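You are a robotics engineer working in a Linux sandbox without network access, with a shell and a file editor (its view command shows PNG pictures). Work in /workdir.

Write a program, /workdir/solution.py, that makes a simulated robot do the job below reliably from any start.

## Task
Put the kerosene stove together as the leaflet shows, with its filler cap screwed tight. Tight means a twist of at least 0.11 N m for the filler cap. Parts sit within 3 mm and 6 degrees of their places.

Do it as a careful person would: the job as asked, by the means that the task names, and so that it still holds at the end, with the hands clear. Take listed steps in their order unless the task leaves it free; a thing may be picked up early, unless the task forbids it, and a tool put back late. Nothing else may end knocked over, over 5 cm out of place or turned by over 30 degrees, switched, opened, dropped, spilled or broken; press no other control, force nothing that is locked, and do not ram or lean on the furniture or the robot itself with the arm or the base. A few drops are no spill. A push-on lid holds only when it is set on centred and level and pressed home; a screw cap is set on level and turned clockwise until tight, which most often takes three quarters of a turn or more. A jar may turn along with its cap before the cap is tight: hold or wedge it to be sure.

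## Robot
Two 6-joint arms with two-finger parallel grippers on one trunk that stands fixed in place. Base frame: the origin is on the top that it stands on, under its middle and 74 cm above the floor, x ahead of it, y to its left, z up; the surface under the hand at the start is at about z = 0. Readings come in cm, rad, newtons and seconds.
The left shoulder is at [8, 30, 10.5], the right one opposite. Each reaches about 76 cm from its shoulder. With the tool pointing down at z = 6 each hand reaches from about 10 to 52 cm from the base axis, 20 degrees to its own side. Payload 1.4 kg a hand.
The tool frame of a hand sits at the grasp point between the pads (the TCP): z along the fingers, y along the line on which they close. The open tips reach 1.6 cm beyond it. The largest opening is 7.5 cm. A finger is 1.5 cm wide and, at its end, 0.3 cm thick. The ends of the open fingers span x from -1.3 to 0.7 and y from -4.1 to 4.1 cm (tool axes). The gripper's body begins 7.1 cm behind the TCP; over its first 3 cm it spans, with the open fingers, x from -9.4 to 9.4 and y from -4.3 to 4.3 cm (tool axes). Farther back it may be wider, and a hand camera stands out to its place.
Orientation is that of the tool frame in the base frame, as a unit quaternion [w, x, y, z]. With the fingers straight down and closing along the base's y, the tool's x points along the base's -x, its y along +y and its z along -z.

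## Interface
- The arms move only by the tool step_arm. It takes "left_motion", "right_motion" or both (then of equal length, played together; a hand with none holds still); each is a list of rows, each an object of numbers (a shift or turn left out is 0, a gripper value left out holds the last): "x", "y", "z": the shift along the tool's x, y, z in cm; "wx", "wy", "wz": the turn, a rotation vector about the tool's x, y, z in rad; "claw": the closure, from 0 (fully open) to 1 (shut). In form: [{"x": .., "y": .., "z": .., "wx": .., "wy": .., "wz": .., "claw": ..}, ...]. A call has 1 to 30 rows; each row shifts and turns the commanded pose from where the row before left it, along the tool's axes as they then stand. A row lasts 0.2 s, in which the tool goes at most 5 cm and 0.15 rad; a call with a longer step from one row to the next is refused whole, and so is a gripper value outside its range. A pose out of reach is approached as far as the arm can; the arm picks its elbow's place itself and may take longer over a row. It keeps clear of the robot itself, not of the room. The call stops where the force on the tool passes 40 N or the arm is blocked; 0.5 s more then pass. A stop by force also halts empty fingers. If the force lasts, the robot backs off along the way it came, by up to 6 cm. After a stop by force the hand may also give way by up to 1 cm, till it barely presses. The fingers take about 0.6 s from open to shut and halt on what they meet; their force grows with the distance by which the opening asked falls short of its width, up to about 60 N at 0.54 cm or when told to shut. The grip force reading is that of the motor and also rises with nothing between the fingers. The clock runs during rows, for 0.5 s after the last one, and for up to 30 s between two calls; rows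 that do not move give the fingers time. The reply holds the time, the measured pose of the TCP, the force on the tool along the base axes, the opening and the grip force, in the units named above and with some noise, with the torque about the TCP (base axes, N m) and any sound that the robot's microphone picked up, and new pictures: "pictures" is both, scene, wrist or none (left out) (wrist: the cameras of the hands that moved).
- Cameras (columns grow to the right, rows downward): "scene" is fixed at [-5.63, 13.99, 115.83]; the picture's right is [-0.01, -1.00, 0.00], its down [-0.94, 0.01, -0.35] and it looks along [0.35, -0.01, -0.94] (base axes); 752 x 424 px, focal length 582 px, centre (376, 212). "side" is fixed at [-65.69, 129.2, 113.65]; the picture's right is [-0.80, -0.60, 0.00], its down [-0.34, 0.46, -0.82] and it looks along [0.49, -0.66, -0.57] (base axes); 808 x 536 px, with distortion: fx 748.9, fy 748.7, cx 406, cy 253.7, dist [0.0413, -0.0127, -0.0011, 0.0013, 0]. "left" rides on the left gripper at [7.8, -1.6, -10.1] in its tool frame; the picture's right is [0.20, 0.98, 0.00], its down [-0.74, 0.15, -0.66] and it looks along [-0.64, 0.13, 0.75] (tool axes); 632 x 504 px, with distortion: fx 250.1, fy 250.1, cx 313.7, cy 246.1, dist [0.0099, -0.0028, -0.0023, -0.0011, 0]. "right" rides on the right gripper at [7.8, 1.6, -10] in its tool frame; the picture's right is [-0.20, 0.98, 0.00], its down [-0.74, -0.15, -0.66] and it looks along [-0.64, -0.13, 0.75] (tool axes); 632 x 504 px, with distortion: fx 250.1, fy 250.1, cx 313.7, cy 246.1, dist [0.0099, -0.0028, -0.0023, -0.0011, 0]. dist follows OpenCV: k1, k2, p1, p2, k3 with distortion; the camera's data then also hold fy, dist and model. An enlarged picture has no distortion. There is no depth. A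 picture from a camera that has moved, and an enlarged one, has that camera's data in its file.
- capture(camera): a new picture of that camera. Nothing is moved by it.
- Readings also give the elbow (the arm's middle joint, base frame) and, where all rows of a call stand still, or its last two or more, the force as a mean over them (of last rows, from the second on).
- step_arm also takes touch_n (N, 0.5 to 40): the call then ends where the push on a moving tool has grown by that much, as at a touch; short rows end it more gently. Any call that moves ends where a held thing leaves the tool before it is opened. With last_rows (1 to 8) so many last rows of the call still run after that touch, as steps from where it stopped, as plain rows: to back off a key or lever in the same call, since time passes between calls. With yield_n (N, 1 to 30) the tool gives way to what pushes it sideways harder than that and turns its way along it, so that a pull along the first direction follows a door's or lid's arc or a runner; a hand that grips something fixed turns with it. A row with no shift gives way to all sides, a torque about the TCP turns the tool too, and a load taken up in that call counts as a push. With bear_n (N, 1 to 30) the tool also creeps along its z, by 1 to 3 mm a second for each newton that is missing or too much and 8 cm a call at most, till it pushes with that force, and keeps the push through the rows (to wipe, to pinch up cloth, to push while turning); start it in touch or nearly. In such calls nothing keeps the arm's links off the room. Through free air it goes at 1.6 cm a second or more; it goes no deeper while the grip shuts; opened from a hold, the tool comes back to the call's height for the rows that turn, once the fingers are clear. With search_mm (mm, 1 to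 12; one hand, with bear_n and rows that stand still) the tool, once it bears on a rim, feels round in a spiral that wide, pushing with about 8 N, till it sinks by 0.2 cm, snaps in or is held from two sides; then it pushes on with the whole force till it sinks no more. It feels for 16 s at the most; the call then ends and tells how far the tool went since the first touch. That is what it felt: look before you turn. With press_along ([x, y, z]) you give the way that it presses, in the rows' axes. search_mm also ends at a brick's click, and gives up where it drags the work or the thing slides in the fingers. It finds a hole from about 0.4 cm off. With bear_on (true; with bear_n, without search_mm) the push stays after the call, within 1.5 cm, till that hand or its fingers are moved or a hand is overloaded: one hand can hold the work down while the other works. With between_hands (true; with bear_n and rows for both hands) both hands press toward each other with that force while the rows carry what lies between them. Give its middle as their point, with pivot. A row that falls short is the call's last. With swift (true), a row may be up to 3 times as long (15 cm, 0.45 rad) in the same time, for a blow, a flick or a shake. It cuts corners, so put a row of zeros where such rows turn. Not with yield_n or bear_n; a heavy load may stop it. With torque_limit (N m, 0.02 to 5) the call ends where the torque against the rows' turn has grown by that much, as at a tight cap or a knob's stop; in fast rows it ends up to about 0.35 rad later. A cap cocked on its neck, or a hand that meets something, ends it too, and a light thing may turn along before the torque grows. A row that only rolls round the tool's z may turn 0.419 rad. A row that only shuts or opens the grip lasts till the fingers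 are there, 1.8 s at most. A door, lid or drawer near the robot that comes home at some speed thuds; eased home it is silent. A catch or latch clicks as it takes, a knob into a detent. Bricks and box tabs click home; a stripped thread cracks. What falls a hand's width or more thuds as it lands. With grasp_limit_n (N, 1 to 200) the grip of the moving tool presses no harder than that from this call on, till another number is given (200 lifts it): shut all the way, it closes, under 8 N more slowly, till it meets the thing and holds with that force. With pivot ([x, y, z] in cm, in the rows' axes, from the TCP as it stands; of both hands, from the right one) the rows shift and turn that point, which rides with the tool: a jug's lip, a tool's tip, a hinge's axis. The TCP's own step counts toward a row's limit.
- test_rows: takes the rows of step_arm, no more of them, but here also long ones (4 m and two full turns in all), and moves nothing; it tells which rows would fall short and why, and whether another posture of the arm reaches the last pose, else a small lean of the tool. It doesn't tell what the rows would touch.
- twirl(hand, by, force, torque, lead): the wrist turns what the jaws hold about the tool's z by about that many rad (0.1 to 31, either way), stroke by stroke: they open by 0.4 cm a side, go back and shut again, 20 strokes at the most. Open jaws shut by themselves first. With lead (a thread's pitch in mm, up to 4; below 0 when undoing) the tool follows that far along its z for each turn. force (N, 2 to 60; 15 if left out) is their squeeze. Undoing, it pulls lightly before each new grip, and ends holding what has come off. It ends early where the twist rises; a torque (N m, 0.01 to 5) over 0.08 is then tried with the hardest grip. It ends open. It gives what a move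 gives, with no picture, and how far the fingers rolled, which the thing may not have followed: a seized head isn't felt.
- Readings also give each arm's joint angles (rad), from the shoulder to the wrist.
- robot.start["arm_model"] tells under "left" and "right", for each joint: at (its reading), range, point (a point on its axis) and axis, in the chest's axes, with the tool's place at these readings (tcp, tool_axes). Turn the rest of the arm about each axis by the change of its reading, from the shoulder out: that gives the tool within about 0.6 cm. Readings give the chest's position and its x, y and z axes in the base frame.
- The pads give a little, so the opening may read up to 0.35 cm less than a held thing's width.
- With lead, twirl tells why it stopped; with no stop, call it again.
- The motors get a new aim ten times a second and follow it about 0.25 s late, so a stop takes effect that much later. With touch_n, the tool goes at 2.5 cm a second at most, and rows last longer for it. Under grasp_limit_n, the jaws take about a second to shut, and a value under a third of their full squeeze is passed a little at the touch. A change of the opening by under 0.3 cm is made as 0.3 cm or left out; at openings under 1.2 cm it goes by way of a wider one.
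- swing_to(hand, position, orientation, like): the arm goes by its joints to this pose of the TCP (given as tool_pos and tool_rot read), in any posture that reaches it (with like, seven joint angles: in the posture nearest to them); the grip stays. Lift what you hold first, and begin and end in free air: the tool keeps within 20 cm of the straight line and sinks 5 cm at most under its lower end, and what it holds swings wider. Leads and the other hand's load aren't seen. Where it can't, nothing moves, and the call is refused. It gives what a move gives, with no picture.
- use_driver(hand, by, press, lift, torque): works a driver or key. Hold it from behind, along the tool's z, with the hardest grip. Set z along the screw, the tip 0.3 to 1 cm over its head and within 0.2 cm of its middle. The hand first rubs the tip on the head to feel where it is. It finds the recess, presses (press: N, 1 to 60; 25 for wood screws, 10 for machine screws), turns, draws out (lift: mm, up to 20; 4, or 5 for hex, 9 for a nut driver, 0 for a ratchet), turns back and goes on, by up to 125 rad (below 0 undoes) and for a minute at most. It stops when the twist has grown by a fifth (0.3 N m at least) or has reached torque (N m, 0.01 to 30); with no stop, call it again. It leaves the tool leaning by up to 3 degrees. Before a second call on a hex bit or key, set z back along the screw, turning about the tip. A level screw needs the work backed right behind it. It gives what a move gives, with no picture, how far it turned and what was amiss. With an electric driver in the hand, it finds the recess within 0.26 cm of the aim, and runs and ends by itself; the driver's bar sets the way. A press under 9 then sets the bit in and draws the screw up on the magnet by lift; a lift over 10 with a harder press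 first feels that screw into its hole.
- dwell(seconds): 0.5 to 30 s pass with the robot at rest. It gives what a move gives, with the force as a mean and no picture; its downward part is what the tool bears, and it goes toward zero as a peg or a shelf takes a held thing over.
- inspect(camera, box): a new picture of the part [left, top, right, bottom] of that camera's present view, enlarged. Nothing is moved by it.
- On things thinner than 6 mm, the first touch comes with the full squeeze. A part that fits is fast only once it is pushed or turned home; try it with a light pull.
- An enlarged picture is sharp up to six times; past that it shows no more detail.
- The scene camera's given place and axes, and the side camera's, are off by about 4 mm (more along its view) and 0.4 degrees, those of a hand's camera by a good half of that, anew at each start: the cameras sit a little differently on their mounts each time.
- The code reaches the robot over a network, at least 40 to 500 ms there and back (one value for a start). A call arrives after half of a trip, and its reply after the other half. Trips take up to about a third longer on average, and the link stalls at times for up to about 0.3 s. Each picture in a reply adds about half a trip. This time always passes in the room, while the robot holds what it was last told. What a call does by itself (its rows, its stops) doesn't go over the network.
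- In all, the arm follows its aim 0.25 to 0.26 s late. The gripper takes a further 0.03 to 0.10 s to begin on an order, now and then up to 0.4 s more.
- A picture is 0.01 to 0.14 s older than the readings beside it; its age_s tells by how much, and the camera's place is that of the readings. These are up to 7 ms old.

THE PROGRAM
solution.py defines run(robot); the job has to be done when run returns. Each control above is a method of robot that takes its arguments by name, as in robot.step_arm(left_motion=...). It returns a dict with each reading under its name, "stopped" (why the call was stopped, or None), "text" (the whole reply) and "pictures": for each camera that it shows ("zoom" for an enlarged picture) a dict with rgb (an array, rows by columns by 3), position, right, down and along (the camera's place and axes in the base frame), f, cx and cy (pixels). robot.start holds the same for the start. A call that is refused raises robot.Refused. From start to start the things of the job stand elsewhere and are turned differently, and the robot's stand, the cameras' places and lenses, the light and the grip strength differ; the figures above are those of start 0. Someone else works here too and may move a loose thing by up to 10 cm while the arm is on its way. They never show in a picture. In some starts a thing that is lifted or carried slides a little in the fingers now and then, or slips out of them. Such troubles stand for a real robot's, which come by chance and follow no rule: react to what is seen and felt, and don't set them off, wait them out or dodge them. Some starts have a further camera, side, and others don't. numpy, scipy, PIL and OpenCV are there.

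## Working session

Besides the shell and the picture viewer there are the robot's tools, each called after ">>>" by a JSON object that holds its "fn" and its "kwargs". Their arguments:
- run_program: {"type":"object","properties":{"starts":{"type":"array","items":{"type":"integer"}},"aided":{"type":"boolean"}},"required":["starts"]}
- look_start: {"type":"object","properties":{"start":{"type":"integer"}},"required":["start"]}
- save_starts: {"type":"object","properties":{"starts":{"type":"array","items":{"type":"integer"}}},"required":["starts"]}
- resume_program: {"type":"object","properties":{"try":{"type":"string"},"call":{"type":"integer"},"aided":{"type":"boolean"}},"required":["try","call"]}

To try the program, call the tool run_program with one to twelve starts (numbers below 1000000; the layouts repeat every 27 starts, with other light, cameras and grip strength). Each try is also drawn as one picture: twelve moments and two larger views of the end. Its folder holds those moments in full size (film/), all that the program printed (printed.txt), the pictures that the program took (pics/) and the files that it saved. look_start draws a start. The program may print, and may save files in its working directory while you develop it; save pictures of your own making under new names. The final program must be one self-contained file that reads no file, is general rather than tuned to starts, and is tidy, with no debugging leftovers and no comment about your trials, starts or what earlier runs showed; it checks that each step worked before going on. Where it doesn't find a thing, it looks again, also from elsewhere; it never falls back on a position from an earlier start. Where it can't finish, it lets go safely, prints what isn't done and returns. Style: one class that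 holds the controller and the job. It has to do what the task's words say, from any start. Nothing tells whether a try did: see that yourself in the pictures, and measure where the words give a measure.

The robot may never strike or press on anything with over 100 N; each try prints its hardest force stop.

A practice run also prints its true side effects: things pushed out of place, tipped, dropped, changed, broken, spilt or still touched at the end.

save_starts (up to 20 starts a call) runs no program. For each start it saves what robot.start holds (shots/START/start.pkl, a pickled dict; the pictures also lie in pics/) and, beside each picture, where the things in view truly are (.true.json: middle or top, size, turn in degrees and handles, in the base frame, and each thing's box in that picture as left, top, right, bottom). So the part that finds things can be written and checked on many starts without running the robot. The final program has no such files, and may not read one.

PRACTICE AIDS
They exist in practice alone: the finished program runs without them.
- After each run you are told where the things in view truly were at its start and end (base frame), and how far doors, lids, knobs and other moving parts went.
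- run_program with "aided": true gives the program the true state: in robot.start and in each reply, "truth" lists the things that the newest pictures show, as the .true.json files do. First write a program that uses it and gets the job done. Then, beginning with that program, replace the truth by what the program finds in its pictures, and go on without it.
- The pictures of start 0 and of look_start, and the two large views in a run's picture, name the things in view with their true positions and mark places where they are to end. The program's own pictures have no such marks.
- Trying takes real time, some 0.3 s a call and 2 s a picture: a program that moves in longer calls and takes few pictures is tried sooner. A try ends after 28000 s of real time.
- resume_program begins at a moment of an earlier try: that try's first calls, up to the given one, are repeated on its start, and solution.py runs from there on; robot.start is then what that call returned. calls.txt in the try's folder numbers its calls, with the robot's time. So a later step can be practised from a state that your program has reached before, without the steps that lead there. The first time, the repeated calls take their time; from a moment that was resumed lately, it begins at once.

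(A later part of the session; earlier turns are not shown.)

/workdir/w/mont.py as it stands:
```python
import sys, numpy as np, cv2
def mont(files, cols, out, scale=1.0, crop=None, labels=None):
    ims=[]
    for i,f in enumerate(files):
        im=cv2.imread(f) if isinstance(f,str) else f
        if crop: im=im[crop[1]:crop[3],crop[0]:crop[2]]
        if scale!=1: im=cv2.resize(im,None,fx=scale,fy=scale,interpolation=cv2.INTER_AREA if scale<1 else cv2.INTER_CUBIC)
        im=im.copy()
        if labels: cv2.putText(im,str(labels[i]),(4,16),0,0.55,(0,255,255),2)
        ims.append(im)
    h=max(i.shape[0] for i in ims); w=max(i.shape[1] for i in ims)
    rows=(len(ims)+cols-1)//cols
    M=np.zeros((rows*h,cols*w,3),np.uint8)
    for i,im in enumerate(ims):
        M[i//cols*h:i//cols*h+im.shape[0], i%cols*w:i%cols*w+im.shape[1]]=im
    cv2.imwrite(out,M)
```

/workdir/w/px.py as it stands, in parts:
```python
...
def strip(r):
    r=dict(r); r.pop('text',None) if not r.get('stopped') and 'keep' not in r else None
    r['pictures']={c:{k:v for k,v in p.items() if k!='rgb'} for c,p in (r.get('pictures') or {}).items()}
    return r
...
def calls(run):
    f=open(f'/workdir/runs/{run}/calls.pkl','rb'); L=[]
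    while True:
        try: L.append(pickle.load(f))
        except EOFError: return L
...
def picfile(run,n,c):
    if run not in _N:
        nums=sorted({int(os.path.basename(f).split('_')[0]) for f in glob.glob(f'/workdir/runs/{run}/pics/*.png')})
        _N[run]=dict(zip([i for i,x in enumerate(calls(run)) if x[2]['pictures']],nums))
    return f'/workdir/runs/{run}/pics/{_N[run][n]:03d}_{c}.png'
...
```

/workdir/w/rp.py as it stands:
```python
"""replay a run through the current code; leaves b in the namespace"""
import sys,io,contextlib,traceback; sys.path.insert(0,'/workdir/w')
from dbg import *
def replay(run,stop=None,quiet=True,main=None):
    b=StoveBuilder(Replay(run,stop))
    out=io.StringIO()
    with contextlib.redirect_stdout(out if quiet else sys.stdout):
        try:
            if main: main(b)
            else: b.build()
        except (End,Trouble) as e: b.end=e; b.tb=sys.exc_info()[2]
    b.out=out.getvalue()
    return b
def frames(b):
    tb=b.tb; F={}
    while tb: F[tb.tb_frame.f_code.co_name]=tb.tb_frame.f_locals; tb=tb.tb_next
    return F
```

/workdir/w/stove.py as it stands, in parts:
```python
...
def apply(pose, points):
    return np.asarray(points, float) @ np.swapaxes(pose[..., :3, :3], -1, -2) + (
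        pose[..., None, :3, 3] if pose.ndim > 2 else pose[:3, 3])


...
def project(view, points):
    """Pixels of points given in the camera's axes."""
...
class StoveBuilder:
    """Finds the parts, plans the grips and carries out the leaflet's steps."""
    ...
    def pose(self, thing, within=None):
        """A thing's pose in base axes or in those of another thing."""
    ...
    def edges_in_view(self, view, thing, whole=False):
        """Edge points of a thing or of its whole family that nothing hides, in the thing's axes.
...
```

>>> {"fn": "run_program", "kwargs": {"starts": [0,1,2,3,4,5,6,7,13,14,16,26]}}

```text
start 0: the program ran to its end; ended at 711 s after 446 calls; force stops 0; side effects: stove leg1 is still touched; picture: runs/014_start0/film.png
truly, at the start (base frame, cm): stove tank middle [35.1, 16.1, 5.2], turned -97.0 degrees; wick tube middle [28.8, -7.3, 4.0], turned -88.0 degrees; wick tube middle [28.9, -10.9, 4.0], turned -88.0 degrees; wick tube middle [29.1, -14.5, 4.0], turned -88.0 degrees; wick tube middle [29.2, -18.1, 4.0], turned -88.0 degrees; wick tube middle [33.2, -7.1, 4.0], turned -88.0 degrees; wick tube middle [33.3, -10.7, 4.0], turned -88.0 degrees; wick tube middle [33.4, -14.3, 4.0], turned -88.0 degrees; wick tube middle [33.6, -17.9, 4.0], turned -88.0 degrees; draught drum middle [47.6, -9.3, 3.9], turned -84.0 degrees; wide burner sleeve middle [41.6, -31.3, 4.9], turned 95.0 degrees; narrow burner sleeve middle [8.7, 6.6, 5.7], turned 82.0 degrees; flame spreader middle [11.9, -5.7, 1.5], turned 69.0 degrees; stove leg middle [18.1, 44.5, 8.3], turned -66.0 degrees; stove leg middle [19.7, 40.8, 8.3], turned -66.0 degrees; stove leg middle [21.4, 37.2, 8.3], turned -66.0 degrees
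truly, at the end (base frame, cm): stove tank middle [35.1, 16.1, 5.2], turned -97.0 degrees; wick tube middle [38.7, 14.0, 9.4], turned -37.0 degrees; wick tube middle [36.2, 12.0, 9.4], turned -81.0 degrees; wick tube middle [37.1, 19.8, 9.4], turned -52.0 degrees; wick tube middle [30.9, 15.0, 9.4], turned -67.0 degrees; wick tube middle [33.9, 20.2, 9.4], turned -51.0 degrees; wick tube middle [39.2, 17.2, 9.4], turned -6.0 degrees; wick tube middle [32.9, 12.4, 9.4], turned -67.0 degrees; wick tube middle [31.3, 18.2, 9.4], turned -51.0 degrees; draught drum middle [35.1, 15.9, 12.7], turned -62.0 degrees; wide burner sleeve middle [35.1, 16.1, 13.7], turned 148.0 degrees; narrow burner sleeve middle [35.1, 16.0, 14.5], turned 118.0 degrees; flame spreader middle [35.2, 16.0, 20.8], turned 120.0 degrees; stove leg middle [31.2, 25.3, 13.7], turned -98.0 degrees; stove leg middle [-21.7, 54.9, 19.5], turned 73.0 degrees; stove leg middle [29.0, 8.1, 13.7], turned -128.0 degrees

start 1: the program ran to its end; ended at 811 s after 453 calls; force stops 0; side effects: stove leg0 is still touched; picture: runs/014_start1/film.png
truly, at the start (base frame, cm): stove tank middle [37.6, 25.7, 5.2], turned -89.0 degrees; wick tube middle [26.7, 5.3, 4.0], turned -107.0 degrees; wick tube middle [25.6, 1.8, 4.0], turned -107.0 degrees; wick tube middle [24.6, -1.6, 4.0], turned -107.0 degrees; wick tube middle [23.5, -5.0, 4.0], turned -107.0 degrees; wick tube middle [30.9, 4.0, 4.0], turned -107.0 degrees; wick tube middle [29.8, 0.5, 4.0], turned -107.0 degrees; wick tube middle [28.8, -2.9, 4.0], turned -107.0 degrees; wick tube middle [27.7, -6.4, 4.0], turned -107.0 degrees; draught drum middle [43.3, 0.1, 3.9], turned -85.0 degrees; wide burner sleeve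 middle [49.5, -20.6, 4.9], turned 101.0 degrees; narrow burner sleeve middle [15.9, 16.7, 5.7], turned -82.0 degrees; flame spreader middle [12.7, 3.9, 1.5], turned -70.0 degrees; stove leg middle [12.1, 49.8, 8.3], turned -53.0 degrees; stove leg middle [14.5, 46.6, 8.3], turned -53.0 degrees; stove leg middle [16.8, 43.4, 8.3], turned -53.0 degrees
truly, at the end (base frame, cm): stove tank middle [37.6, 25.7, 5.2], turned -88.0 degrees; wick tube middle [41.5, 27.4, 9.4], turned -11.0 degrees; wick tube middle [36.0, 21.7, 9.4], turned -73.0 degrees; wick tube middle [39.3, 21.8, 9.4], turned -58.0 degrees; wick tube middle [39.0, 29.7, 9.4], turned -59.0 degrees; wick tube middle [41.5, 24.2, 9.4], turned -89.0 degrees; wick tube middle [33.6, 23.9, 9.4], turned -43.0 degrees; wick tube middle [35.8, 29.6, 9.4], turned -12.0 degrees; wick tube middle [33.5, 27.3, 9.4], turned -59.0 degrees; draught drum middle [37.5, 25.6, 12.7], turned -54.0 degrees; wide burner sleeve middle [37.6, 25.7, 13.7], turned -169.0 degrees; narrow burner sleeve middle [37.5, 25.7, 14.5], turned -6.0 degrees; flame spreader middle [37.6, 25.7, 20.8], turned -9.0 degrees; stove leg middle [-20.4, 56.0, 19.0], turned 47.0 degrees; stove leg middle [32.8, 16.9, 13.7], turned -103.0 degrees; stove leg middle [32.3, 34.2, 13.7], turned -73.0 degrees

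start 2: the program ran to its end; ended at 724 s after 575 calls; force stops 0; side effects: stove wick1 is still touched; picture: runs/014_start2/film.png
truly, at the start (base frame, cm): stove tank middle [36.0, -24.4, 5.2], turned -95.0 degrees; wick tube middle [26.5, -47.2, 4.0], turned -94.0 degrees; wick tube middle [26.2, -50.8, 4.0], turned -94.0 degrees; wick tube middle [26.0, -54.4, 4.0], turned -94.0 degrees; wick tube middle [25.8, -57.9, 4.0], turned -94.0 degrees; wick tube middle [30.8, -47.4, 4.0], turned -94.0 degrees; wick tube middle [30.6, -51.0, 4.0], turned -94.0 degrees; wick tube middle [30.4, -54.6, 4.0], turned -94.0 degrees; wick tube middle [30.2, -58.2, 4.0], turned -94.0 degrees; draught drum middle [50.2, -49.1, 3.9], turned 173.0 degrees; wide burner sleeve middle [20.8, -70.9, 4.9], turned 159.0 degrees; narrow burner sleeve middle [34.7, -75.7, 5.7], turned -46.0 degrees; flame spreader middle [9.5, -48.0, 1.5], turned -44.0 degrees; stove leg middle [21.7, 5.4, 8.3], turned -87.0 degrees; stove leg middle [21.9, 1.4, 8.3], turned -87.0 degrees; stove leg middle [22.1, -2.6, 8.3], turned -87.0 degrees
truly, at the end (base frame, cm): stove tank middle [36.0, -24.4, 5.2], turned -95.0 degrees; wick tube middle [37.3, -28.5, 9.4], turned -50.0 degrees; wick tube middle [-19.9, -54.7, 20.5], turned -87.0 degrees; wick tube middle [32.2, -22.4, 9.4], turned 41.0 degrees; wick tube middle [25.8, -57.9, 4.0], turned -94.0 degrees; wick tube middle [44.3, -21.2, 8.8], turned -84.0 degrees; wick tube middle [30.6, -51.0, 4.0], turned -94.0 degrees; wick tube middle [38.9, -26.5, 10.2], turned -154.0 degrees; wick tube middle [31.9, -25.7, 9.4], turned -20.0 degrees; draught drum middle [50.2, -49.1, 3.9], turned 173.0 degrees; wide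 burner sleeve middle [20.8, -70.9, 4.9], turned 159.0 degrees; narrow burner sleeve middle [34.7, -75.7, 5.7], turned -46.0 degrees; flame spreader middle [9.5, -48.0, 1.5], turned -44.0 degrees; stove leg middle [21.7, 5.4, 8.3], turned -87.0 degrees; stove leg middle [21.9, 1.4, 8.3], turned -87.0 degrees; stove leg middle [22.1, -2.6, 8.3], turned -87.0 degrees

start 3: the program ran to its end; ended at 599 s after 359 calls; force stops 0; side effects: stove outer is still touched; picture: runs/014_start3/film.png
truly, at the start (base frame, cm): stove tank middle [40.9, 19.7, 5.2], turned -82.0 degrees; wick tube middle [22.7, -7.0, 4.0], turned -94.0 degrees; wick tube middle [22.4, -10.6, 4.0], turned -94.0 degrees; wick tube middle [22.2, -14.2, 4.0], turned -94.0 degrees; wick tube middle [21.9, -17.8, 4.0], turned -94.0 degrees; wick tube middle [27.1, -7.4, 4.0], turned -94.0 degrees; wick tube middle [26.8, -11.0, 4.0], turned -94.0 degrees; wick tube middle [26.6, -14.5, 4.0], turned -94.0 degrees; wick tube middle [26.3, -18.1, 4.0], turned -94.0 degrees; draught drum middle [42.6, -8.7, 3.9], turned -11.0 degrees; wide burner sleeve middle [27.6, -28.8, 4.9], turned 82.0 degrees; narrow burner sleeve middle [10.8, -3.8, 5.7], turned 166.0 degrees; flame spreader middle [21.4, 4.5, 1.5], turned -79.0 degrees; stove leg middle [23.0, 46.4, 8.3], turned -90.0 degrees; stove leg middle [23.0, 42.4, 8.3], turned -90.0 degrees; stove leg middle [23.0, 38.4, 8.3], turned -90.0 degrees
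truly, at the end (base frame, cm): stove tank middle [40.9, 19.8, 5.2], turned -82.0 degrees; wick tube middle [43.1, 16.1, 9.4], turned -66.0 degrees; wick tube middle [37.1, 17.6, 9.4], turned -51.0 degrees; wick tube middle [45.0, 18.7, 9.4], turned -31.0 degrees; wick tube middle [38.6, 23.4, 9.4], turned -20.0 degrees; wick tube middle [44.5, 21.9, 9.4], turned -6.0 degrees; wick tube middle [41.9, 23.9, 9.4], turned -36.0 degrees; wick tube middle [39.8, 15.6, 9.4], turned -51.0 degrees; wick tube middle [36.7, 20.8, 9.4], turned -51.0 degrees; draught drum middle [40.9, 19.6, 12.7], turned 10.0 degrees; wide burner sleeve middle [-17.5, 60.1, 19.5], turned -93.0 degrees; narrow burner sleeve middle [10.8, -3.8, 5.7], turned 166.0 degrees; flame spreader middle [21.4, 4.5, 1.5], turned -79.0 degrees; stove leg middle [23.0, 46.4, 8.3], turned -90.0 degrees; stove leg middle [23.0, 42.4, 8.3], turned -90.0 degrees; stove leg middle [23.0, 38.4, 8.3], turned -90.0 degrees

start 4: the program ran to its end; ended at 701 s after 495 calls; force stops 0; side effects: none; picture: runs/014_start4/film.png
truly, at the start (base frame, cm): stove tank middle [36.8, 14.5, 5.2], turned -91.0 degrees; wick tube middle [18.6, -10.3, 4.0], turned -80.0 degrees; wick tube middle [19.2, -13.8, 4.0], turned -80.0 degrees; wick tube middle [19.9, -17.4, 4.0], turned -80.0 degrees; wick tube middle [20.5, -20.9, 4.0], turned -80.0 degrees; wick tube middle [22.9, -9.5, 4.0], turned -80.0 degrees; wick tube middle [23.5, -13.1, 4.0], turned -80.0 degrees; wick tube middle [24.2, -16.6, 4.0], turned -80.0 degrees; wick tube middle [24.8, -20.1, 4.0], turned -80.0 degrees; draught drum middle [44.6, -10.9, 3.9], turned -90.0 degrees; wide burner sleeve middle [41.0, -31.8,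 4.9], turned 52.0 degrees; narrow burner sleeve middle [30.8, -2.4, 5.7], turned -92.0 degrees; flame spreader middle [15.8, 13.4, 1.5], turned 95.0 degrees; stove leg middle [18.8, 41.2, 8.3], turned -96.0 degrees; stove leg middle [18.4, 37.2, 8.3], turned -96.0 degrees; stove leg middle [18.0, 33.2, 8.3], turned -96.0 degrees
truly, at the end (base frame, cm): stove tank middle [36.8, 14.5, 5.2], turned -91.0 degrees; wick tube middle [35.1, 18.5, 9.4], turned -1.0 degrees; wick tube middle [40.7, 16.0, 9.4], turned 13.0 degrees; wick tube middle [40.6, 12.8, 9.4], turned -31.0 degrees; wick tube middle [35.0, 10.6, 9.4], turned -33.0 degrees; wick tube middle [38.2, 10.5, 9.4], turned -76.0 degrees; wick tube middle [32.7, 13.0, 9.4], turned -60.0 degrees; wick tube middle [38.4, 18.5, 9.4], turned -32.0 degrees; wick tube middle [32.8, 16.3, 9.4], turned -47.0 degrees; draught drum middle [36.7, 14.4, 12.7], turned -34.0 degrees; wide burner sleeve middle [36.7, 14.5, 13.7], turned 112.0 degrees; narrow burner sleeve middle [36.8, 14.4, 14.5], turned -78.0 degrees; flame spreader middle [36.8, 14.4, 20.8], turned 169.0 degrees; stove leg middle [46.7, 14.3, 13.7], turned 118.0 degrees; stove leg middle [32.0, 23.3, 13.7], turned -120.0 degrees; stove leg middle [31.5, 6.0, 13.7], turned 165.0 degrees

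start 5: the program ran to its end; ended at 903 s after 764 calls; force stops 0; side effects: stove rest0 is still touched; picture: runs/014_start5/film.png
truly, at the start (base frame, cm): stove tank middle [33.2, -25.5, 5.2], turned 178.0 degrees; wick tube middle [22.2, -50.7, 4.0], turned -104.0 degrees; wick tube middle [21.3, -54.2, 4.0], turned -104.0 degrees; wick tube middle [20.4, -57.7, 4.0], turned -104.0 degrees; wick tube middle [19.6, -61.2, 4.0], turned -104.0 degrees; wick tube middle [26.4, -51.7, 4.0], turned -104.0 degrees; wick tube middle [25.6, -55.2, 4.0], turned -104.0 degrees; wick tube middle [24.7, -58.7, 4.0], turned -104.0 degrees; wick tube middle [23.8, -62.2, 4.0], turned -104.0 degrees; draught drum middle [45.2, -52.9, 3.9], turned -82.0 degrees; wide burner sleeve middle [35.1, -75.7, 4.9], turned -98.0 degrees; narrow burner sleeve middle [50.6, -27.8, 5.7], turned 88.0 degrees; flame spreader middle [11.5, -16.7, 1.5], turned -84.0 degrees; stove leg middle [23.4, 2.6, 8.3], turned -85.0 degrees; stove leg middle [23.7, -1.4, 8.3], turned -85.0 degrees; stove leg middle [24.0, -5.3, 8.3], turned -85.0 degrees
truly, at the end (base frame, cm): stove tank middle [33.2, -25.5, 5.2], turned 178.0 degrees; wick tube middle [34.7, -29.4, 9.4], turned -47.0 degrees; wick tube middle [31.6, -21.4, 9.4], turned -47.0 degrees; wick tube middle [37.0, -27.2, 9.4], turned -32.0 degrees; wick tube middle [29.1, -27.0, 9.4], turned -32.0 degrees; wick tube middle [29.2, -23.7, 9.4], turned -32.0 degrees; wick tube middle [31.3, -29.3, 9.4], turned -17.0 degrees; wick tube middle [37.1, -23.9, 9.4], turned -2.0 degrees; wick tube middle [34.9, -21.5, 9.4], turned -3.0 degrees; draught drum middle [33.2, -25.3, 12.7], turned -58.0 degrees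; wide burner sleeve middle [33.2, -25.4, 13.7], turned -42.0 degrees; narrow burner sleeve middle [33.2, -25.5, 14.5], turned 56.0 degrees; flame spreader middle [33.3, -25.5, 20.8], turned -86.0 degrees; stove leg middle [24.7, -20.2, 13.7], turned -139.0 degrees; stove leg middle [32.8, -35.5, 13.7], turned -170.0 degrees; stove leg middle [42.0, -20.8, 13.7], turned -168.0 degrees

start 6: the program ran to its end; ended at 935 s after 808 calls; force stops 0; side effects: stove inner is still touched; picture: runs/014_start6/film.png
truly, at the start (base frame, cm): stove tank middle [41.8, -4.0, 5.2], turned 2.0 degrees; wick tube middle [22.5, -37.3, 4.0], turned -88.0 degrees; wick tube middle [22.6, -40.9, 4.0], turned -88.0 degrees; wick tube middle [22.8, -44.5, 4.0], turned -88.0 degrees; wick tube middle [22.9, -48.1, 4.0], turned -88.0 degrees; wick tube middle [26.9, -37.1, 4.0], turned -88.0 degrees; wick tube middle [27.0, -40.7, 4.0], turned -88.0 degrees; wick tube middle [27.2, -44.3, 4.0], turned -88.0 degrees; wick tube middle [27.3, -47.9, 4.0], turned -88.0 degrees; draught drum middle [45.0, -26.3, 3.9], turned -87.0 degrees; wide burner sleeve middle [56.0, -45.9, 4.9], turned -90.0 degrees; narrow burner sleeve middle [17.0, -12.9, 5.7], turned -157.0 degrees; flame spreader middle [27.9, -25.9, 1.5], turned -22.0 degrees; stove leg middle [24.5, 18.9, 8.3], turned -90.0 degrees; stove leg middle [24.5, 14.9, 8.3], turned -90.0 degrees; stove leg middle [24.5, 10.9, 8.3], turned -90.0 degrees
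truly, at the end (base frame, cm): stove tank middle [41.8, -4.0, 5.2], turned 1.0 degrees; wick tube middle [40.2, -7.9, 9.4], turned -85.0 degrees; wick tube middle [55.2, 2.3, 0.6], turned -155.0 degrees; wick tube middle [45.6, -2.2, 9.4], turned -44.0 degrees; wick tube middle [38.6, -4.1, 9.4], turned -11.0 degrees; wick tube middle [40.0, -0.1, 9.4], turned -48.0 degrees; wick tube middle [43.3, 0.1, 9.4], turned -31.0 degrees; wick tube middle [37.8, -2.3, 9.4], turned -30.0 degrees; wick tube middle [43.4, -7.9, 9.4], turned -15.0 degrees; draught drum middle [41.7, -4.0, 12.7], turned -120.0 degrees; wide burner sleeve middle [40.6, -4.6, 14.2], turned -18.0 degrees; narrow burner sleeve middle [-18.6, -53.9, 18.0], turned -34.0 degrees; flame spreader middle [27.9, -25.9, 1.5], turned -22.0 degrees; stove leg middle [24.5, 18.9, 8.3], turned -90.0 degrees; stove leg middle [24.5, 14.9, 8.3], turned -90.0 degrees; stove leg middle [24.5, 10.9, 8.3], turned -90.0 degrees

start 7: the program ran to its end; ended at 580 s after 458 calls; force stops 0; side effects: stove leg0 is still touched; picture: runs/014_start7/film.png
truly, at the start (base frame, cm): stove tank middle [36.4, -22.8, 5.2], turned -89.0 degrees; wick tube middle [21.4, -52.9, 4.0], turned -88.0 degrees; wick tube middle [21.5, -56.5, 4.0], turned -88.0 degrees; wick tube middle [21.6, -60.1, 4.0], turned -88.0 degrees; wick tube middle [21.7, -63.7, 4.0], turned -88.0 degrees; wick tube middle [25.8, -52.8, 4.0], turned -88.0 degrees; wick tube middle [25.9, -56.4, 4.0], turned -88.0 degrees; wick tube middle [26.0, -60.0, 4.0], turned -88.0 degrees; wick tube middle [26.1, -63.6, 4.0], turned -88.0 degrees; draught drum middle [40.4, -54.1, 3.9], turned 17.0 degrees; wide burner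 sleeve middle [41.7, -73.9, 4.9], turned -79.0 degrees; narrow burner sleeve middle [16.4, -30.4, 5.7], turned 40.0 degrees; flame spreader middle [4.5, -47.7, 1.5], turned -95.0 degrees; stove leg middle [20.6, 6.5, 8.3], turned -99.0 degrees; stove leg middle [19.9, 2.5, 8.3], turned -99.0 degrees; stove leg middle [19.3, -1.4, 8.3], turned -99.0 degrees
truly, at the end (base frame, cm): stove tank middle [36.4, -22.8, 5.2], turned -89.0 degrees; wick tube middle [32.3, -21.2, 9.4], turned 31.0 degrees; wick tube middle [38.1, -26.7, 9.4], turned -75.0 degrees; wick tube middle [40.2, -21.0, 9.4], turned 3.0 degrees; wick tube middle [34.6, -18.9, 9.4], turned 2.0 degrees; wick tube middle [37.9, -18.9, 9.4], turned 2.0 degrees; wick tube middle [40.3, -24.3, 9.4], turned -27.0 degrees; wick tube middle [32.4, -24.5, 9.4], turned -12.0 degrees; wick tube middle [34.8, -26.8, 9.4], turned -13.0 degrees; draught drum middle [36.3, -22.8, 12.7], turned 60.0 degrees; wide burner sleeve middle [36.4, -22.8, 13.7], turned -23.0 degrees; narrow burner sleeve middle [36.5, -22.8, 14.5], turned 12.0 degrees; flame spreader middle [36.5, -22.7, 20.8], turned -18.0 degrees; stove leg middle [-17.8, -55.1, 17.9], turned 58.0 degrees; stove leg middle [31.1, -14.3, 13.7], turned -164.0 degrees; stove leg middle [31.6, -31.6, 13.7], turned -164.0 degrees

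start 13: the program ran to its end; ended at 804 s after 609 calls; force stops 0; side effects: none; picture: runs/014_start13/film.png
truly, at the start (base frame, cm): stove tank middle [39.7, -4.7, 5.2], turned -4.0 degrees; wick tube middle [17.7, -32.5, 4.0], turned -92.0 degrees; wick tube middle [17.6, -36.1, 4.0], turned -92.0 degrees; wick tube middle [17.4, -39.7, 4.0], turned -92.0 degrees; wick tube middle [17.3, -43.3, 4.0], turned -92.0 degrees; wick tube middle [22.1, -32.6, 4.0], turned -92.0 degrees; wick tube middle [22.0, -36.2, 4.0], turned -92.0 degrees; wick tube middle [21.8, -39.8, 4.0], turned -92.0 degrees; wick tube middle [21.7, -43.4, 4.0], turned -92.0 degrees; draught drum middle [46.9, -32.5, 3.9], turned -86.0 degrees; wide burner sleeve middle [38.0, -52.7, 4.9], turned 46.0 degrees; narrow burner sleeve middle [23.5, -54.6, 5.7], turned -71.0 degrees; flame spreader middle [16.0, -12.7, 1.5], turned 145.0 degrees; stove leg middle [15.7, 18.3, 8.3], turned -62.0 degrees; stove leg middle [17.6, 14.8, 8.3], turned -62.0 degrees; stove leg middle [19.5, 11.2, 8.3], turned -62.0 degrees
truly, at the end (base frame, cm): stove tank middle [39.7, -4.6, 5.2], turned -4.0 degrees; wick tube middle [35.8, -2.7, 9.4], turned 11.0 degrees; wick tube middle [41.0, -8.8, 9.4], turned 11.0 degrees; wick tube middle [35.5, -6.0, 9.4], turned 26.0 degrees; wick tube middle [37.7, -8.6, 9.4], turned 56.0 degrees; wick tube middle [41.6, -0.8, 9.4], turned 26.0 degrees; wick tube middle [43.7, -3.3, 9.4], turned -4.0 degrees; wick tube middle [38.2, -0.6, 9.4], turned 12.0 degrees; wick tube middle [43.4, -6.6, 9.4], turned -49.0 degrees; draught drum middle [39.7, -4.6, 12.7], turned -89.0 degrees; wide burner sleeve middle [39.7, -4.5, 13.7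], turned 120.0 degrees; narrow burner sleeve middle [39.7, -4.6, 14.5], turned 31.0 degrees; flame spreader middle [39.7, -4.6, 20.8], turned -139.0 degrees; stove leg middle [30.6, -9.0, 13.7], turned -94.0 degrees; stove leg middle [47.9, -10.2, 13.7], turned -109.0 degrees; stove leg middle [40.3, 5.3, 13.7], turned -95.0 degrees

start 14: the program ran to its end; ended at 881 s after 709 calls; force stops 0; side effects: none; picture: runs/014_start14/film.png
truly, at the start (base frame, cm): stove tank middle [32.3, 16.2, 5.2], turned -86.0 degrees; wick tube middle [16.1, -5.6, 4.0], turned -89.0 degrees; wick tube middle [16.1, -9.2, 4.0], turned -89.0 degrees; wick tube middle [16.2, -12.8, 4.0], turned -89.0 degrees; wick tube middle [16.2, -16.4, 4.0], turned -89.0 degrees; wick tube middle [20.5, -5.6, 4.0], turned -89.0 degrees; wick tube middle [20.5, -9.2, 4.0], turned -89.0 degrees; wick tube middle [20.6, -12.8, 4.0], turned -89.0 degrees; wick tube middle [20.6, -16.4, 4.0], turned -89.0 degrees; draught drum middle [47.7, -9.4, 3.9], turned -92.0 degrees; wide burner sleeve middle [31.3, -18.6, 4.9], turned 87.0 degrees; narrow burner sleeve middle [34.6, -5.0, 5.7], turned 106.0 degrees; flame spreader middle [22.6, -35.2, 1.5], turned 78.0 degrees; stove leg middle [22.1, 48.9, 8.3], turned -93.0 degrees; stove leg middle [21.9, 44.9, 8.3], turned -93.0 degrees; stove leg middle [21.7, 40.9, 8.3], turned -93.0 degrees
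truly, at the end (base frame, cm): stove tank middle [32.3, 16.3, 5.2], turned -86.0 degrees; wick tube middle [30.3, 20.1, 9.4], turned -25.0 degrees; wick tube middle [36.1, 18.1, 9.4], turned 20.0 degrees; wick tube middle [28.4, 14.3, 9.4], turned -55.0 degrees; wick tube middle [33.6, 20.3, 9.4], turned -40.0 degrees; wick tube middle [30.9, 12.2, 9.4], turned -39.0 degrees; wick tube middle [34.2, 12.5, 9.4], turned -55.0 degrees; wick tube middle [36.3, 14.9, 9.4], turned -24.0 degrees; wick tube middle [28.2, 17.6, 9.4], turned -40.0 degrees; draught drum middle [32.2, 16.2, 12.7], turned -43.0 degrees; wide burner sleeve middle [32.2, 16.2, 13.7], turned 137.0 degrees; narrow burner sleeve middle [32.4, 16.2, 14.5], turned 125.0 degrees; flame spreader middle [32.4, 16.2, 20.8], turned 97.0 degrees; stove leg middle [28.0, 7.2, 13.7], turned 124.0 degrees; stove leg middle [26.7, 24.5, 13.7], turned -148.0 degrees; drip ring middle [32.4, 16.3, 20.7], turned 154.0 degrees

start 16: the program ran to its end; ended at 816 s after 662 calls; force stops 0; side effects: none; picture: runs/014_start16/film.png
truly, at the start (base frame, cm): stove tank middle [35.0, 25.0, 5.2], turned -90.0 degrees; wick tube middle [10.9, 0.9, 4.0], turned -71.0 degrees; wick tube middle [12.1, -2.5, 4.0], turned -71.0 degrees; wick tube middle [13.3, -5.9, 4.0], turned -71.0 degrees; wick tube middle [14.4, -9.3, 4.0], turned -71.0 degrees; wick tube middle [15.1, 2.3, 4.0], turned -71.0 degrees; wick tube middle [16.2, -1.1, 4.0], turned -71.0 degrees; wick tube middle [17.4, -4.5, 4.0], turned -71.0 degrees; wick tube middle [18.6, -7.9, 4.0], turned -71.0 degrees; draught drum middle [41.5, 0.3, 3.9], turned -79.0 degrees; wide burner sleeve middle [48.1, -18.3, 4.9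], turned -86.0 degrees; narrow burner sleeve middle [54.2, 17.5, 5.7], turned 135.0 degrees; flame spreader middle [15.5, 15.8, 1.5], turned 124.0 degrees; stove leg middle [15.2, 51.1, 8.3], turned -119.0 degrees; stove leg middle [13.3, 47.5, 8.3], turned -119.0 degrees; stove leg middle [11.4, 44.0, 8.3], turned -119.0 degrees
truly, at the end (base frame, cm): stove tank middle [35.0, 25.0, 5.2], turned -90.0 degrees; wick tube middle [33.3, 20.9, 9.4], turned -15.0 degrees; wick tube middle [39.0, 26.6, 9.4], turned -1.0 degrees; wick tube middle [36.6, 21.1, 9.4], turned -45.0 degrees; wick tube middle [14.4, -9.3, 4.0], turned -71.0 degrees; wick tube middle [36.7, 28.9, 9.4], turned 61.0 degrees; wick tube middle [33.0, 22.4, 9.4], turned -118.0 degrees; wick tube middle [50.0, 14.1, 0.6], turned -18.0 degrees; wick tube middle [18.6, -7.9, 4.0], turned -71.0 degrees; draught drum middle [35.0, 25.1, 12.7], turned -91.0 degrees; wide burner sleeve middle [34.9, 25.0, 13.7], turned -27.0 degrees; narrow burner sleeve middle [35.1, 25.1, 14.5], turned 107.0 degrees; flame spreader middle [35.0, 25.1, 20.8], turned 125.0 degrees; stove leg middle [45.1, 24.9, 13.7], turned -135.0 degrees; stove leg middle [30.1, 16.3, 13.7], turned 167.0 degrees; stove leg middle [30.0, 33.7, 13.7], turned 151.0 degrees
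EXCEPTION

start 26: the program ran to its end; ended at 1054 s after 812 calls; force stops 0; side effects: none; picture: runs/014_start26/film.png
truly, at the start (base frame, cm): stove tank middle [36.5, 15.4, 5.2], turned -92.0 degrees; wick tube middle [26.1, -6.5, 4.0], turned -98.0 degrees; wick tube middle [25.6, -10.0, 4.0], turned -98.0 degrees; wick tube middle [25.1, -13.6, 4.0], turned -98.0 degrees; wick tube middle [24.6, -17.2, 4.0], turned -98.0 degrees; wick tube middle [30.5, -7.1, 4.0], turned -98.0 degrees; wick tube middle [30.0, -10.6, 4.0], turned -98.0 degrees; wick tube middle [29.5, -14.2, 4.0], turned -98.0 degrees; wick tube middle [29.0, -17.8, 4.0], turned -98.0 degrees; draught drum middle [43.5, -8.9, 3.9], turned 3.0 degrees; wide burner sleeve middle [47.6, -30.2, 4.9], turned 142.0 degrees; narrow burner sleeve middle [15.4, 4.1, 5.7], turned -49.0 degrees; flame spreader middle [10.1, -14.8, 1.5], turned -174.0 degrees; stove leg middle [19.6, 46.7, 8.3], turned -79.0 degrees; stove leg middle [20.4, 42.7, 8.3], turned -79.0 degrees; stove leg middle [21.1, 38.8, 8.3], turned -79.0 degrees
truly, at the end (base frame, cm): stove tank middle [41.6, 20.0, 5.2], turned -94.0 degrees; wick tube middle [39.6, 16.2, 9.4], turned -33.0 degrees; wick tube middle [42.9, 16.0, 9.4], turned -79.0 degrees; wick tube middle [40.3, 24.2, 9.4], turned -17.0 degrees; wick tube middle [37.7, 22.0, 9.4], turned -49.0 degrees; wick tube middle [45.5, 18.1, 9.4], turned -65.0 degrees; wick tube middle [51.5, 22.1, 8.0], turned -49.0 degrees; wick tube middle [43.5, 23.9, 9.4], turned -19.0 degrees; wick tube middle [37.5, 18.6, 9.4], turned -20.0 degrees; draught drum middle [41.5, 20.0, 12.7], turned 41.0 degrees; wide burner sleeve middle [41.6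, 20.0, 13.7], turned -135.0 degrees; narrow burner sleeve middle [41.7, 20.0, 14.5], turned 7.0 degrees; flame spreader middle [41.7, 19.9, 20.8], turned -126.0 degrees; stove leg middle [51.6, 19.3, 13.7], turned -169.0 degrees; stove leg middle [37.2, 29.0, 13.7], turned -125.0 degrees; stove leg middle [36.0, 11.8, 13.7], turned -155.0 degrees
```

```bash
cd /workdir/w; cat > tr.py <<'EOF'
"""troubles per start"""
import re,sys,glob
for f in sorted(glob.glob(f'/workdir/runs/{sys.argv[1]}_start*/log.txt'),key=lambda f:int(f.split('start')[1].split('/')[0])):
    s=f.split('start')[1].split('/')[0]
    if len(sys.argv)>2 and s not in sys.argv[2:]: continue
    print('##',s); cur=''; last=None; n=0
    for l in open(f):
        m=re.search(r'===== (.*?) (left|right) (\S+) tilt (\S+)',l)
        if m: cur=f'{m[1]} {m[2][0]} t{m[4]}'+(' R' if 'RELAY' in l else '')
        if re.search('TROUBLE|thud|NOT SEEN|Error|UNDONE|find .* False|crack',l):
            t=re.sub(r'stopped in row \d+ \(\w+ hand\): |; the commanded.*|TEXT step_arm|TROUBLE ','',l.strip())[:130]
            k=re.sub(r'^\[\d+\]','',t)
            if k!=last: print('  ',cur,'|',t)
            last=k
EOF
python3 tr.py 014
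```

```text
## 0
   leg l t0.85 | [340] the stove is not where it was
   leg l t0.85 | [445] UNDONE ['leg', 'plate', 'support', 'support', 'support']
## 1
   leg l t0.85 | [398] the stove is not where it was
   leg l t0.85 | [452] UNDONE ['leg', 'plate', 'support', 'support', 'support']
## 2
   wick tube r t0.35 | [127] the wick tube does not go in
   wick tube r t0.35 | [271] the wick tube does not sit in its place
   wick tube r t0.5 | [350] the wick tube does not go in
   wick tube r t0.35 | [399] the wick tube does not sit in its place
   wick tube r t0.5 | [469] the wick tube does not go in
   wick tube r t0.5 | [560] the stove is not where it was
   wick tube r t0.5 | [573] UNDONE ['wick tube', 'wick tube', 'wick tube', 'drum', 'wide sleeve', 'narrow sleeve', 'spreader', 'leg', 'leg', 'leg', 'pla
## 3
   wide sleeve l t0.85 | [300] the stove is not where it was
   wide sleeve l t0.85 | [358] UNDONE ['wide sleeve', 'narrow sleeve', 'spreader', 'leg', 'leg', 'leg', 'plate', 'support', 'support', 'support']
## 4
   support l t0.65 | [494] UNDONE []
## 5
   plate r t0.5 | [361] the plate is not where it was
   support r t0.65 | [425] the support does not sit in its place
   support r t0.85 | [488] the support does not go in
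   support r t0.85 | [763] UNDONE ['support']
## 6
   wick tube r t0.5 | [100] a place is out of the right arm's reach
   wick tube r t0.5 | [137] the wick tube does not sit in its place
   wick tube r t0.5 | [235] the wick tube does not go in
   wick tube r t0.5 | [295] the wick tube does not sit in its place
   wick tube r t0.85 | [408] the wick tube is not where it was
   drum r t0.5 | [543] the drum does not go in
   narrow sleeve r t0.85 | [648] the narrow sleeve does not go in
   narrow sleeve r t0.85 | [702] the right arm fell short
   narrow sleeve r t0.85 | [718] HELD NOT SEEN
   narrow sleeve r t0.85 | [773] the narrow sleeve does not go in
   narrow sleeve r t0.85 | [788] HELD NOT SEEN
   narrow sleeve r t0.85 | [792] the right arm fell short
   narrow sleeve r t0.85 | [805] UNDONE ['wick tube', 'wick tube', 'narrow sleeve', 'spreader', 'leg', 'leg', 'leg', 'plate', 'support', 'support', 'support'
## 7
   leg r t0.65 | [403] the stove is not where it was
   leg r t0.65 | [457] UNDONE ['leg', 'plate', 'support', 'support', 'support']
## 13
   drum r t0.65 | [318] the stove is not where it was
   spreader r t0.65 | [376] the spreader is not where it was
   support l t0.85 | [544] the held thing left the tool
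   support l t0.85 | [560]   find support False
   support r t0.85 | [607] UNDONE ['support']
## 14
   drum l t0.65 | [265] the stove is not where it was
   wide sleeve l t0.85 | [290] the wide sleeve is not where it was
   support l t0.65 | [509] the support does not go in
   support r t0.85 | [707] UNDONE []
## 16
   wick tube l t0.5 | [109] the wick tube does not sit in its place
   wick tube l t0.85 | [220] the fingers missed the wick tube
   wick tube l t0.35 | [237] the wick tube is not where it was
   wide sleeve l t0.85 | [296] the stove is not where it was
   support l t0.85 | [466] the support does not go in
   support l t0.35 R | [656] out of reach
## 26
   cap l t0 | [56] the stove is not where it was
   wick tube l t0.5 | [193] the wick tube does not sit in its place
   wick tube l t0.65 | [210] the wick tube is not where it was
   spreader l t0.65 | [476] the held thing left the tool
   support l t0.5 | [666] the support does not go in
   support l t0.5 R | [796] the support does not sit in its place
   support l t0.5 R | [812] UNDONE ['support', 'support']
```

```bash
cd /workdir/w; grep -A14 "^\[3[23][0-9]\] ===== leg" ../runs/014_start0/log.txt | tail -22 | cut -c1-170; echo; grep -B12 "^\[300\] TROUBLE" ../runs/014_start3/log.txt | cut -c1-170; echo;  grep -B8 "^\[318\] TROUBLE" ../runs/014_start13/log.txt | cut -c1-170; python3 - <<'EOF'
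from dbg import *
fs=[]
for run,n in [('014_start0',340),('014_start1',398),('014_start7',403),('014_start3',300),('014_start13',318),('014_start14',265)]:
    L=calls(run); c=list(L[n][2]['pictures'])[0]; fs.append(picfile(run,n,c))
mont(fs,3,'/tmp/m.png',.8)
EOF
```

```text
[331] ===== leg left 3.7 tilt 0.85 w 1.4 t 579.9 
[333]   see plate True share 0.63 shown 0.68 sur 7 rank 0 [-0.03  0.12  0.   -3.93 -0.6   0.99]
[333]   see leg True share 0.77 shown 0.66 sur 2 rank 0 [-0.02 -0.02  0.02 -0.85  0.14 -0.24]
[334]   miss [-0.07  0.04  0.01 -1.46  0.02  0.01]
[335]   miss [-0.09  0.04  0.   -1.11  0.26 -0.33]
[336]   miss [-0.05 -0.04 -0.05 -0.    0.14  0.74]
[337] width 1.29 60.5 astray [ 0.08 -0.03 -0.01 -0.57  0.15 -0.48]
[338] lifted 4.5 5.6 1.29
[340]   see leg True share 0.85 shown 0.56 sur 2 rank 0 [-0.2   0.03 -0.01 -0.53 -2.86  0.2 ]
[340] TROUBLE the stove is not where it was
[352]   check tank 0.68 0.44 3.7
[352]   check plate 0.91 0.65 0.44
[352]   check wick rack 0.79 1.0 4.64
[352]   check leg rack 0.7 0.48 0.91
[352]   check support 0.78 0.24 0.05

[290]   see drum True share 0.78 shown 0.63 sur 0 rank 0 [-0.   -0.   -0.    0.21 -0.16 -0.01]
[290] seated [ 0.01  0.03 -0.01  0.56 -0.11  1.24] felt 3.95 True
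[290] ===== wide sleeve left 3.41 tilt 0.85 w 0.3 t 523.0 
[292]   see wide sleeve True share 0.77 shown 0.79 sur 10 rank 0 [ 0.05  0.05  0.01 -1.21 -1.31 -1.56]
[292]   see wide sleeve True share 0.79 shown 0.79 sur 2 rank 0 [ 0.03  0.01 -0.01  0.   -0.09 -0.03]
[293]   miss [ 0.03  0.04 -0.02  1.73 -0.7   2.24]
[294]   miss [-0.05  0.09 -0.07 -0.33 -0.08  6.2 ]
[295]   miss [ 0.01  0.08  0.01 -0.23  2.11 -1.6 ]
[296]   miss [-0.05  0.05 -0.03 -0.02  0.73 -0.6 ]
[297] width 0.31 56.1 astray [ 0.07 -0.01 -0.03  0.87  0.38 -0.07]
[298] lifted 1.5 0.99 0.31
[300]   see wide sleeve True share 0.70 shown 0.69 sur 9 rank 0 [ 0.06  0.09 -0.72 -3.17  4.49  2.19]
[300] TROUBLE the stove is not where it was

[311]   see drum True share 0.82 shown 0.72 sur 5 rank 0 [-0.   -0.01 -0.04  1.57  0.61 -0.47]
[311]   see drum True share 0.83 shown 0.76 sur 0 rank 0 [-0.01  0.   -0.03  0.16 -0.   -0.1 ]
[312]   miss [ 0.04 -0.02 -0.03 -0.84  0.   -0.33]
[313] width 0.28 57.7 astray [-0.01 -0.03  0.05  0.85  0.22 -0.22]
[314] lifted 1.5 1.6 0.28
[316]   see drum True share 0.87 shown 0.52 sur 6 rank 0 [-0.27 -0.07 -0.49 -3.43 -2.74  3.59]
[316]   see tank True share 0.58 shown 0.11 sur 2 rank 1 [-0.13  0.1   0.26 -0.3  -0.77  1.06]
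[318]   see drum True share 0.89 shown 0.50 sur 1 rank 0 [-0.01 -0.01 -0.   -0.01  0.01  0.16]
[318] TROUBLE the stove is not where it was
```

View /tmp/m.png

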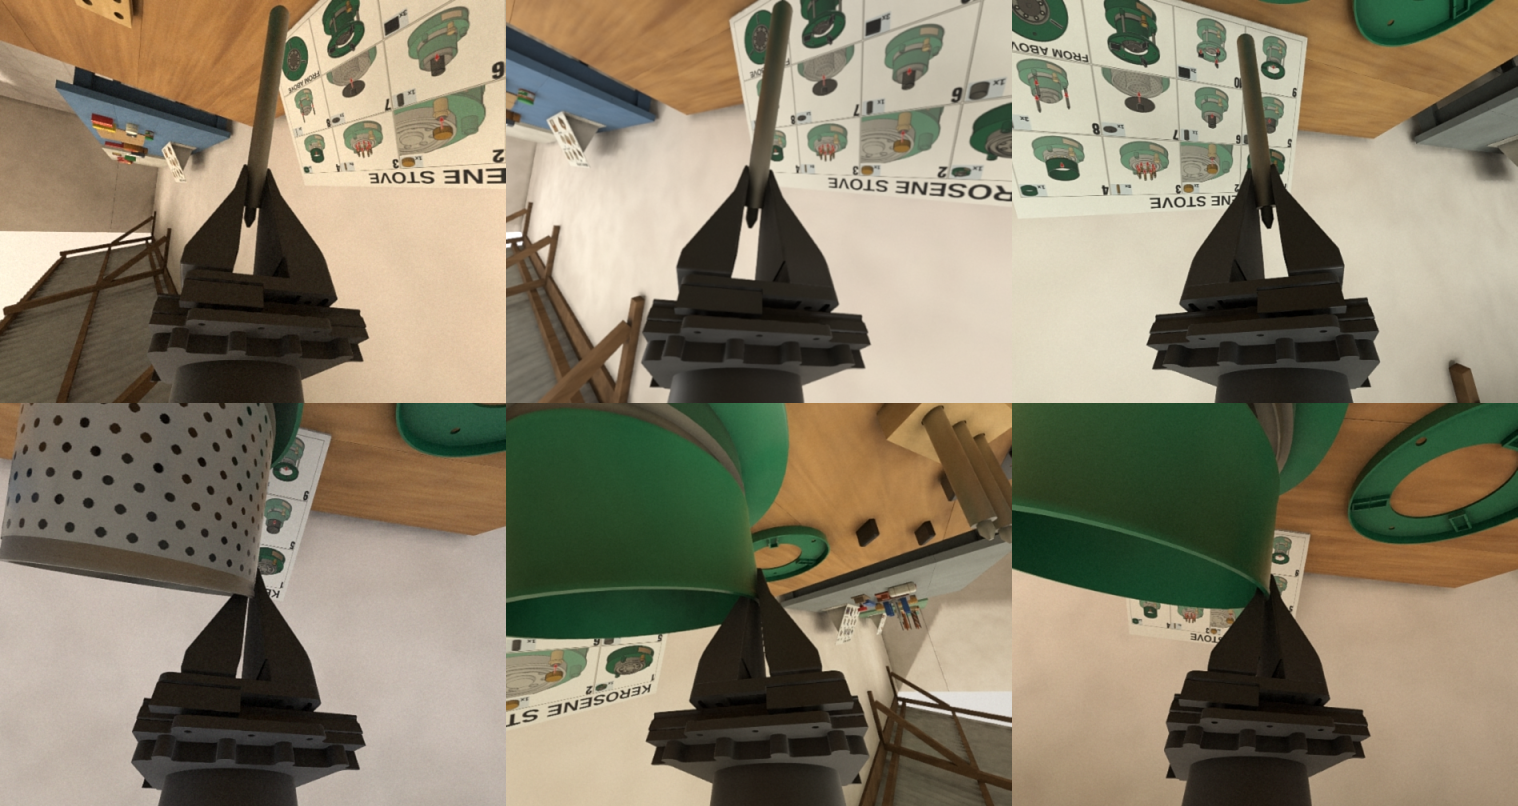

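```bash
cd /workdir/w; seg(){ awk -v a=$2 -v b=$3 '{n=substr($1,2)+0} n>=a&&n<=b' ../runs/$1/log.txt | sed 's/  */ /g' | cut -c1-150; }; declare -f seg > seg.sh; seg 014_start2 84 104; echo; seg 014_start16 92 109; echo; seg 014_start26 178 193
```

```text
[84] miss [-0.09 -0.01 -0.02 1.2 -1.36 1.53]
[85] miss [-0.05 0.05 -0.03 0.19 -0.63 0.87]
[86] width 1.06 52.9 astray [ 0.06 -0.04 0. -0.91 0.08 -0.59]
[87] lifted 3.5 4.86 1.06
[89] see wick tube True share 0.54 shown 0.47 sur 1 rank 0 [ 0.05 0.1 0.04 -0.81 0.31 -0.02]
[89] see tank True share 0.88 shown 0.61 sur 2 rank 0 [ 0.03 0.02 -0.01 -1.13 0.27 0.84]
[91] see wick tube True share 0.71 shown 0.50 sur 1 rank 2 [-0.33 1.91 0.01 -8.56 -1.28 0.78]
[91] see tank True share 0.69 shown 0.43 sur 5 rank 0 [-0.04 -0. -0.02 0.62 -0.83 0.33]
[91] miss [ 0.83 1.82 0.03 -10. 3.91 -2.88]
[92] miss [ 0.03 0.4 0.17 -0.19 -0.45 1.12]
[93] miss [ 0.04 0.12 0.08 -0.28 -0.43 0.47]
[94] dip [ 0.08 -0.03 0.14 -0.03 0.72 -8.23] F [-3.4, 0.1, 2.3]
[96] see wick tube True share 0.75 shown 0.46 sur 1 rank 1 [-0. 0.29 0.01 -1.72 -0.1 -0.02]
[96] see tank True share 0.80 shown 0.44 sur 1 rank 0 [ 0. 0.02 0. -0.41 0.41 0.46]
[96] miss [0.26 0.12 0.13 0.03 1.97 1.07]
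[97] miss [ 0.18 0.12 0.15 -0.21 -0.43 0.25]
[98] miss [ 0.15 0.1 0.04 0.52 -0.54 0.2 ]
[99] miss [ 0.22 0.09 0.21 0.27 0.58 -0.04]
[100] miss [ 0.2 0.09 0.29 0.14 -0.07 -0.06]
[101] miss [ 0.2 0.09 0.29 0.14 -0.07 -0.06]
[103] dip [ 0.21 -0.02 0.49 -0.55 -0.19 -8. ] F [-4.2, -0.7, 2.4]

[93] check tank 0.0 0.0 0.0
[93] check wick rack 0.7 0.67 0.1
[93] check drum 0.83 0.63 0.78
[93] check spreader 0.0 0.0 0.0
[95] see wick rack True share 0.63 shown 0.76 sur 4 rank 0 [-0. 0.01 -0.01 -0.15 1.6 -0.15]
[95] see wick tube True share 0.65 shown 0.66 sur 0 rank 0 [-0.06 0.03 0. 0.01 -0.13 -0.05]
[96] miss [ 0.01 -0.01 0.03 0.64 -0.27 0.62]
[97] width 1.04 50.6 astray [-0.02 0.01 -0.02 -0.71 0.51 -0.32]
[98] lifted 3.5 5.05 1.04
[100] see wick tube True share 0.89 shown 0.48 sur 2 rank 2 [ -0.27 1.61 0.03 -10.23 -1.89 -5.86]
[100] see tank True share 0.88 shown 0.46 sur 2 rank 0 [-0.02 0. -0.01 -0.66 -0.15 0.33]
[102] see wick tube True share 0.77 shown 0.56 sur 2 rank 0 [ 0.04 -0.03 0.01 0.19 0.16 -0.44]
[102] see tank True share 0.74 shown 0.42 sur 6 rank 0 [-0.05 -0.01 -0.01 -0.23 -0.73 0.5 ]
[102] miss [ 0.06 0.03 -0. -0.62 -0.05 -2.13]
[103] miss [ 0.04 -0.14 -0.03 2.07 -0.33 2.13]
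[104] miss [ 0.06 -0.05 -0.03 -0.47 0.09 1.15]
[105] dip [ 0.02 -0.35 -0.06 0.01 0.19 -0.49] F [-0.4, 0.2, 1.4]
[106] down [ 0.09 0.33 -0.01 -0.43 1.04 -16.14] F [0.3, -0.4, 12.2]
[109] see tank True share 0.87 shown 0.51 sur 3 rank 0 [-0.02 -0.01 -0.03 0.52 0.05 -0.67]
[109] see wick tube False share 0.23 shown 0.64 sur 7 rank 1 [-0.01 0.38 0. 4.96 0.8 -3.09]
[109] seated [-0. -0. -0. 0. 0. 0.] felt 16.14 False
[109] TROUBLE the wick tube does not sit in its place

[178] lifted 3.5 4.46 1.05
[180] see wick tube True share 0.59 shown 0.50 sur 1 rank 0 [-0.09 0.07 -0.04 -0.67 -0.75 0.15]
[180] see tank True share 0.79 shown 0.51 sur 3 rank 0 [ 0.05 -0. -0.03 0.11 2.06 0.9 ]
[182] see wick tube True share 0.68 shown 0.55 sur 4 rank 1 [-0.44 1.32 0. -7.08 -2.66 0.22]
[182] see tank True share 0.57 shown 0.39 sur 3 rank 0 [-0.03 -0. -0.03 0.49 -0.25 -0.13]
[182] miss [-0.35 1.4 -0.02 -8.19 -2.09 -1.25]
[183] miss [ 0.02 0.35 0.17 1.23 -1.32 0.59]
[184] miss [ 0.03 0.06 -0.03 1.47 -0.12 1.42]
[185] miss [ 0.05 0.11 0.05 -1.33 0.89 0.73]
[186] miss [ 0.03 0.09 0.1 -0.85 0.48 0.8 ]
[187] miss [0. 0.04 0.46 0.46 0.5 0.94]
[189] dip [-0.06 -0.08 0.19 1.25 -1.03 -5.4 ] F [-5.8, 1.5, 0.9]
[190] down [ 0.04 0.47 0.09 -1.01 -0.99 -23.03] F [2.0, -1.1, 11.5]
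[193] see tank True share 0.79 shown 0.58 sur 2 rank 0 [ 0.02 -0.01 -0.02 0.67 0.78 -0.54]
[193] see wick tube True share 0.57 shown 0.64 sur 4 rank 2 [ -0.63 -0.45 0.48 -12.55 1.3 0.68]
[193] seated [ -0.63 -0.45 0.48 -12.54 1.3 0.68] felt 23.03 True
[193] TROUBLE the wick tube does not sit in its place
```

```bash
cd /workdir/w; cat > t43.py <<'EOF'
"""t43 RUN:n:kind ... overlay of the last see() of kind at call n: prior (red) and accepted (green)"""
from rp import *
import stove
ims=[]
for a in sys.argv[2:]:
    run,n,kind=a.split(':'); n=int(n); got=[]
    orig=StoveBuilder.see
    def see(b,view,thing,*x,**k):
        if b.robot.n==n and thing.kind.startswith(kind):
            P=b.edges_in_view(view,thing)[0]; u0=project(view,apply(b.pose(thing,view.camera),P))
            r=orig(b,view,thing,*x,**k); u1=project(view,apply(b.pose(thing,view.camera),P)); got.append((view,u0,u1)); return r
        return orig(b,view,thing,*x,**k)
    StoveBuilder.see=see; b=replay(run,n+1); StoveBuilder.see=orig
    view,u0,u1=got[0]; U=np.vstack([u0,u1]); c=(U.min(0)+U.max(0))/2; h=max(np.ptp(U,axis=0).max()/2+25,40); k=250/h
    M=np.array([[k,0,250-k*c[0]],[0,k,250-k*c[1]]]); im=cv2.warpAffine(np.ascontiguousarray(view.rgb[...,::-1]),M,(500,500),flags=cv2.INTER_CUBIC)
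    im=(255*(im/255)**.7).astype(np.uint8)
    for u,col in((u0,(0,0,255)),(u1,(0,255,0))):
        for p in (u-c)*k+250: cv2.circle(im,(int(p[0]*8),int(p[1]*8)),7,col,-1,cv2.LINE_AA,3)
    ims.append(im)
mont(ims,int(sys.argv[1]),'/tmp/m.png',labels=[a[4:] for a in sys.argv[2:]])
EOF
time python3 t43.py 3 014_start2:91:wick 014_start16:100:wick 014_start26:182:wick
```

```text
real	0m34.678s
user	0m50.083s
sys	0m0.806s
```

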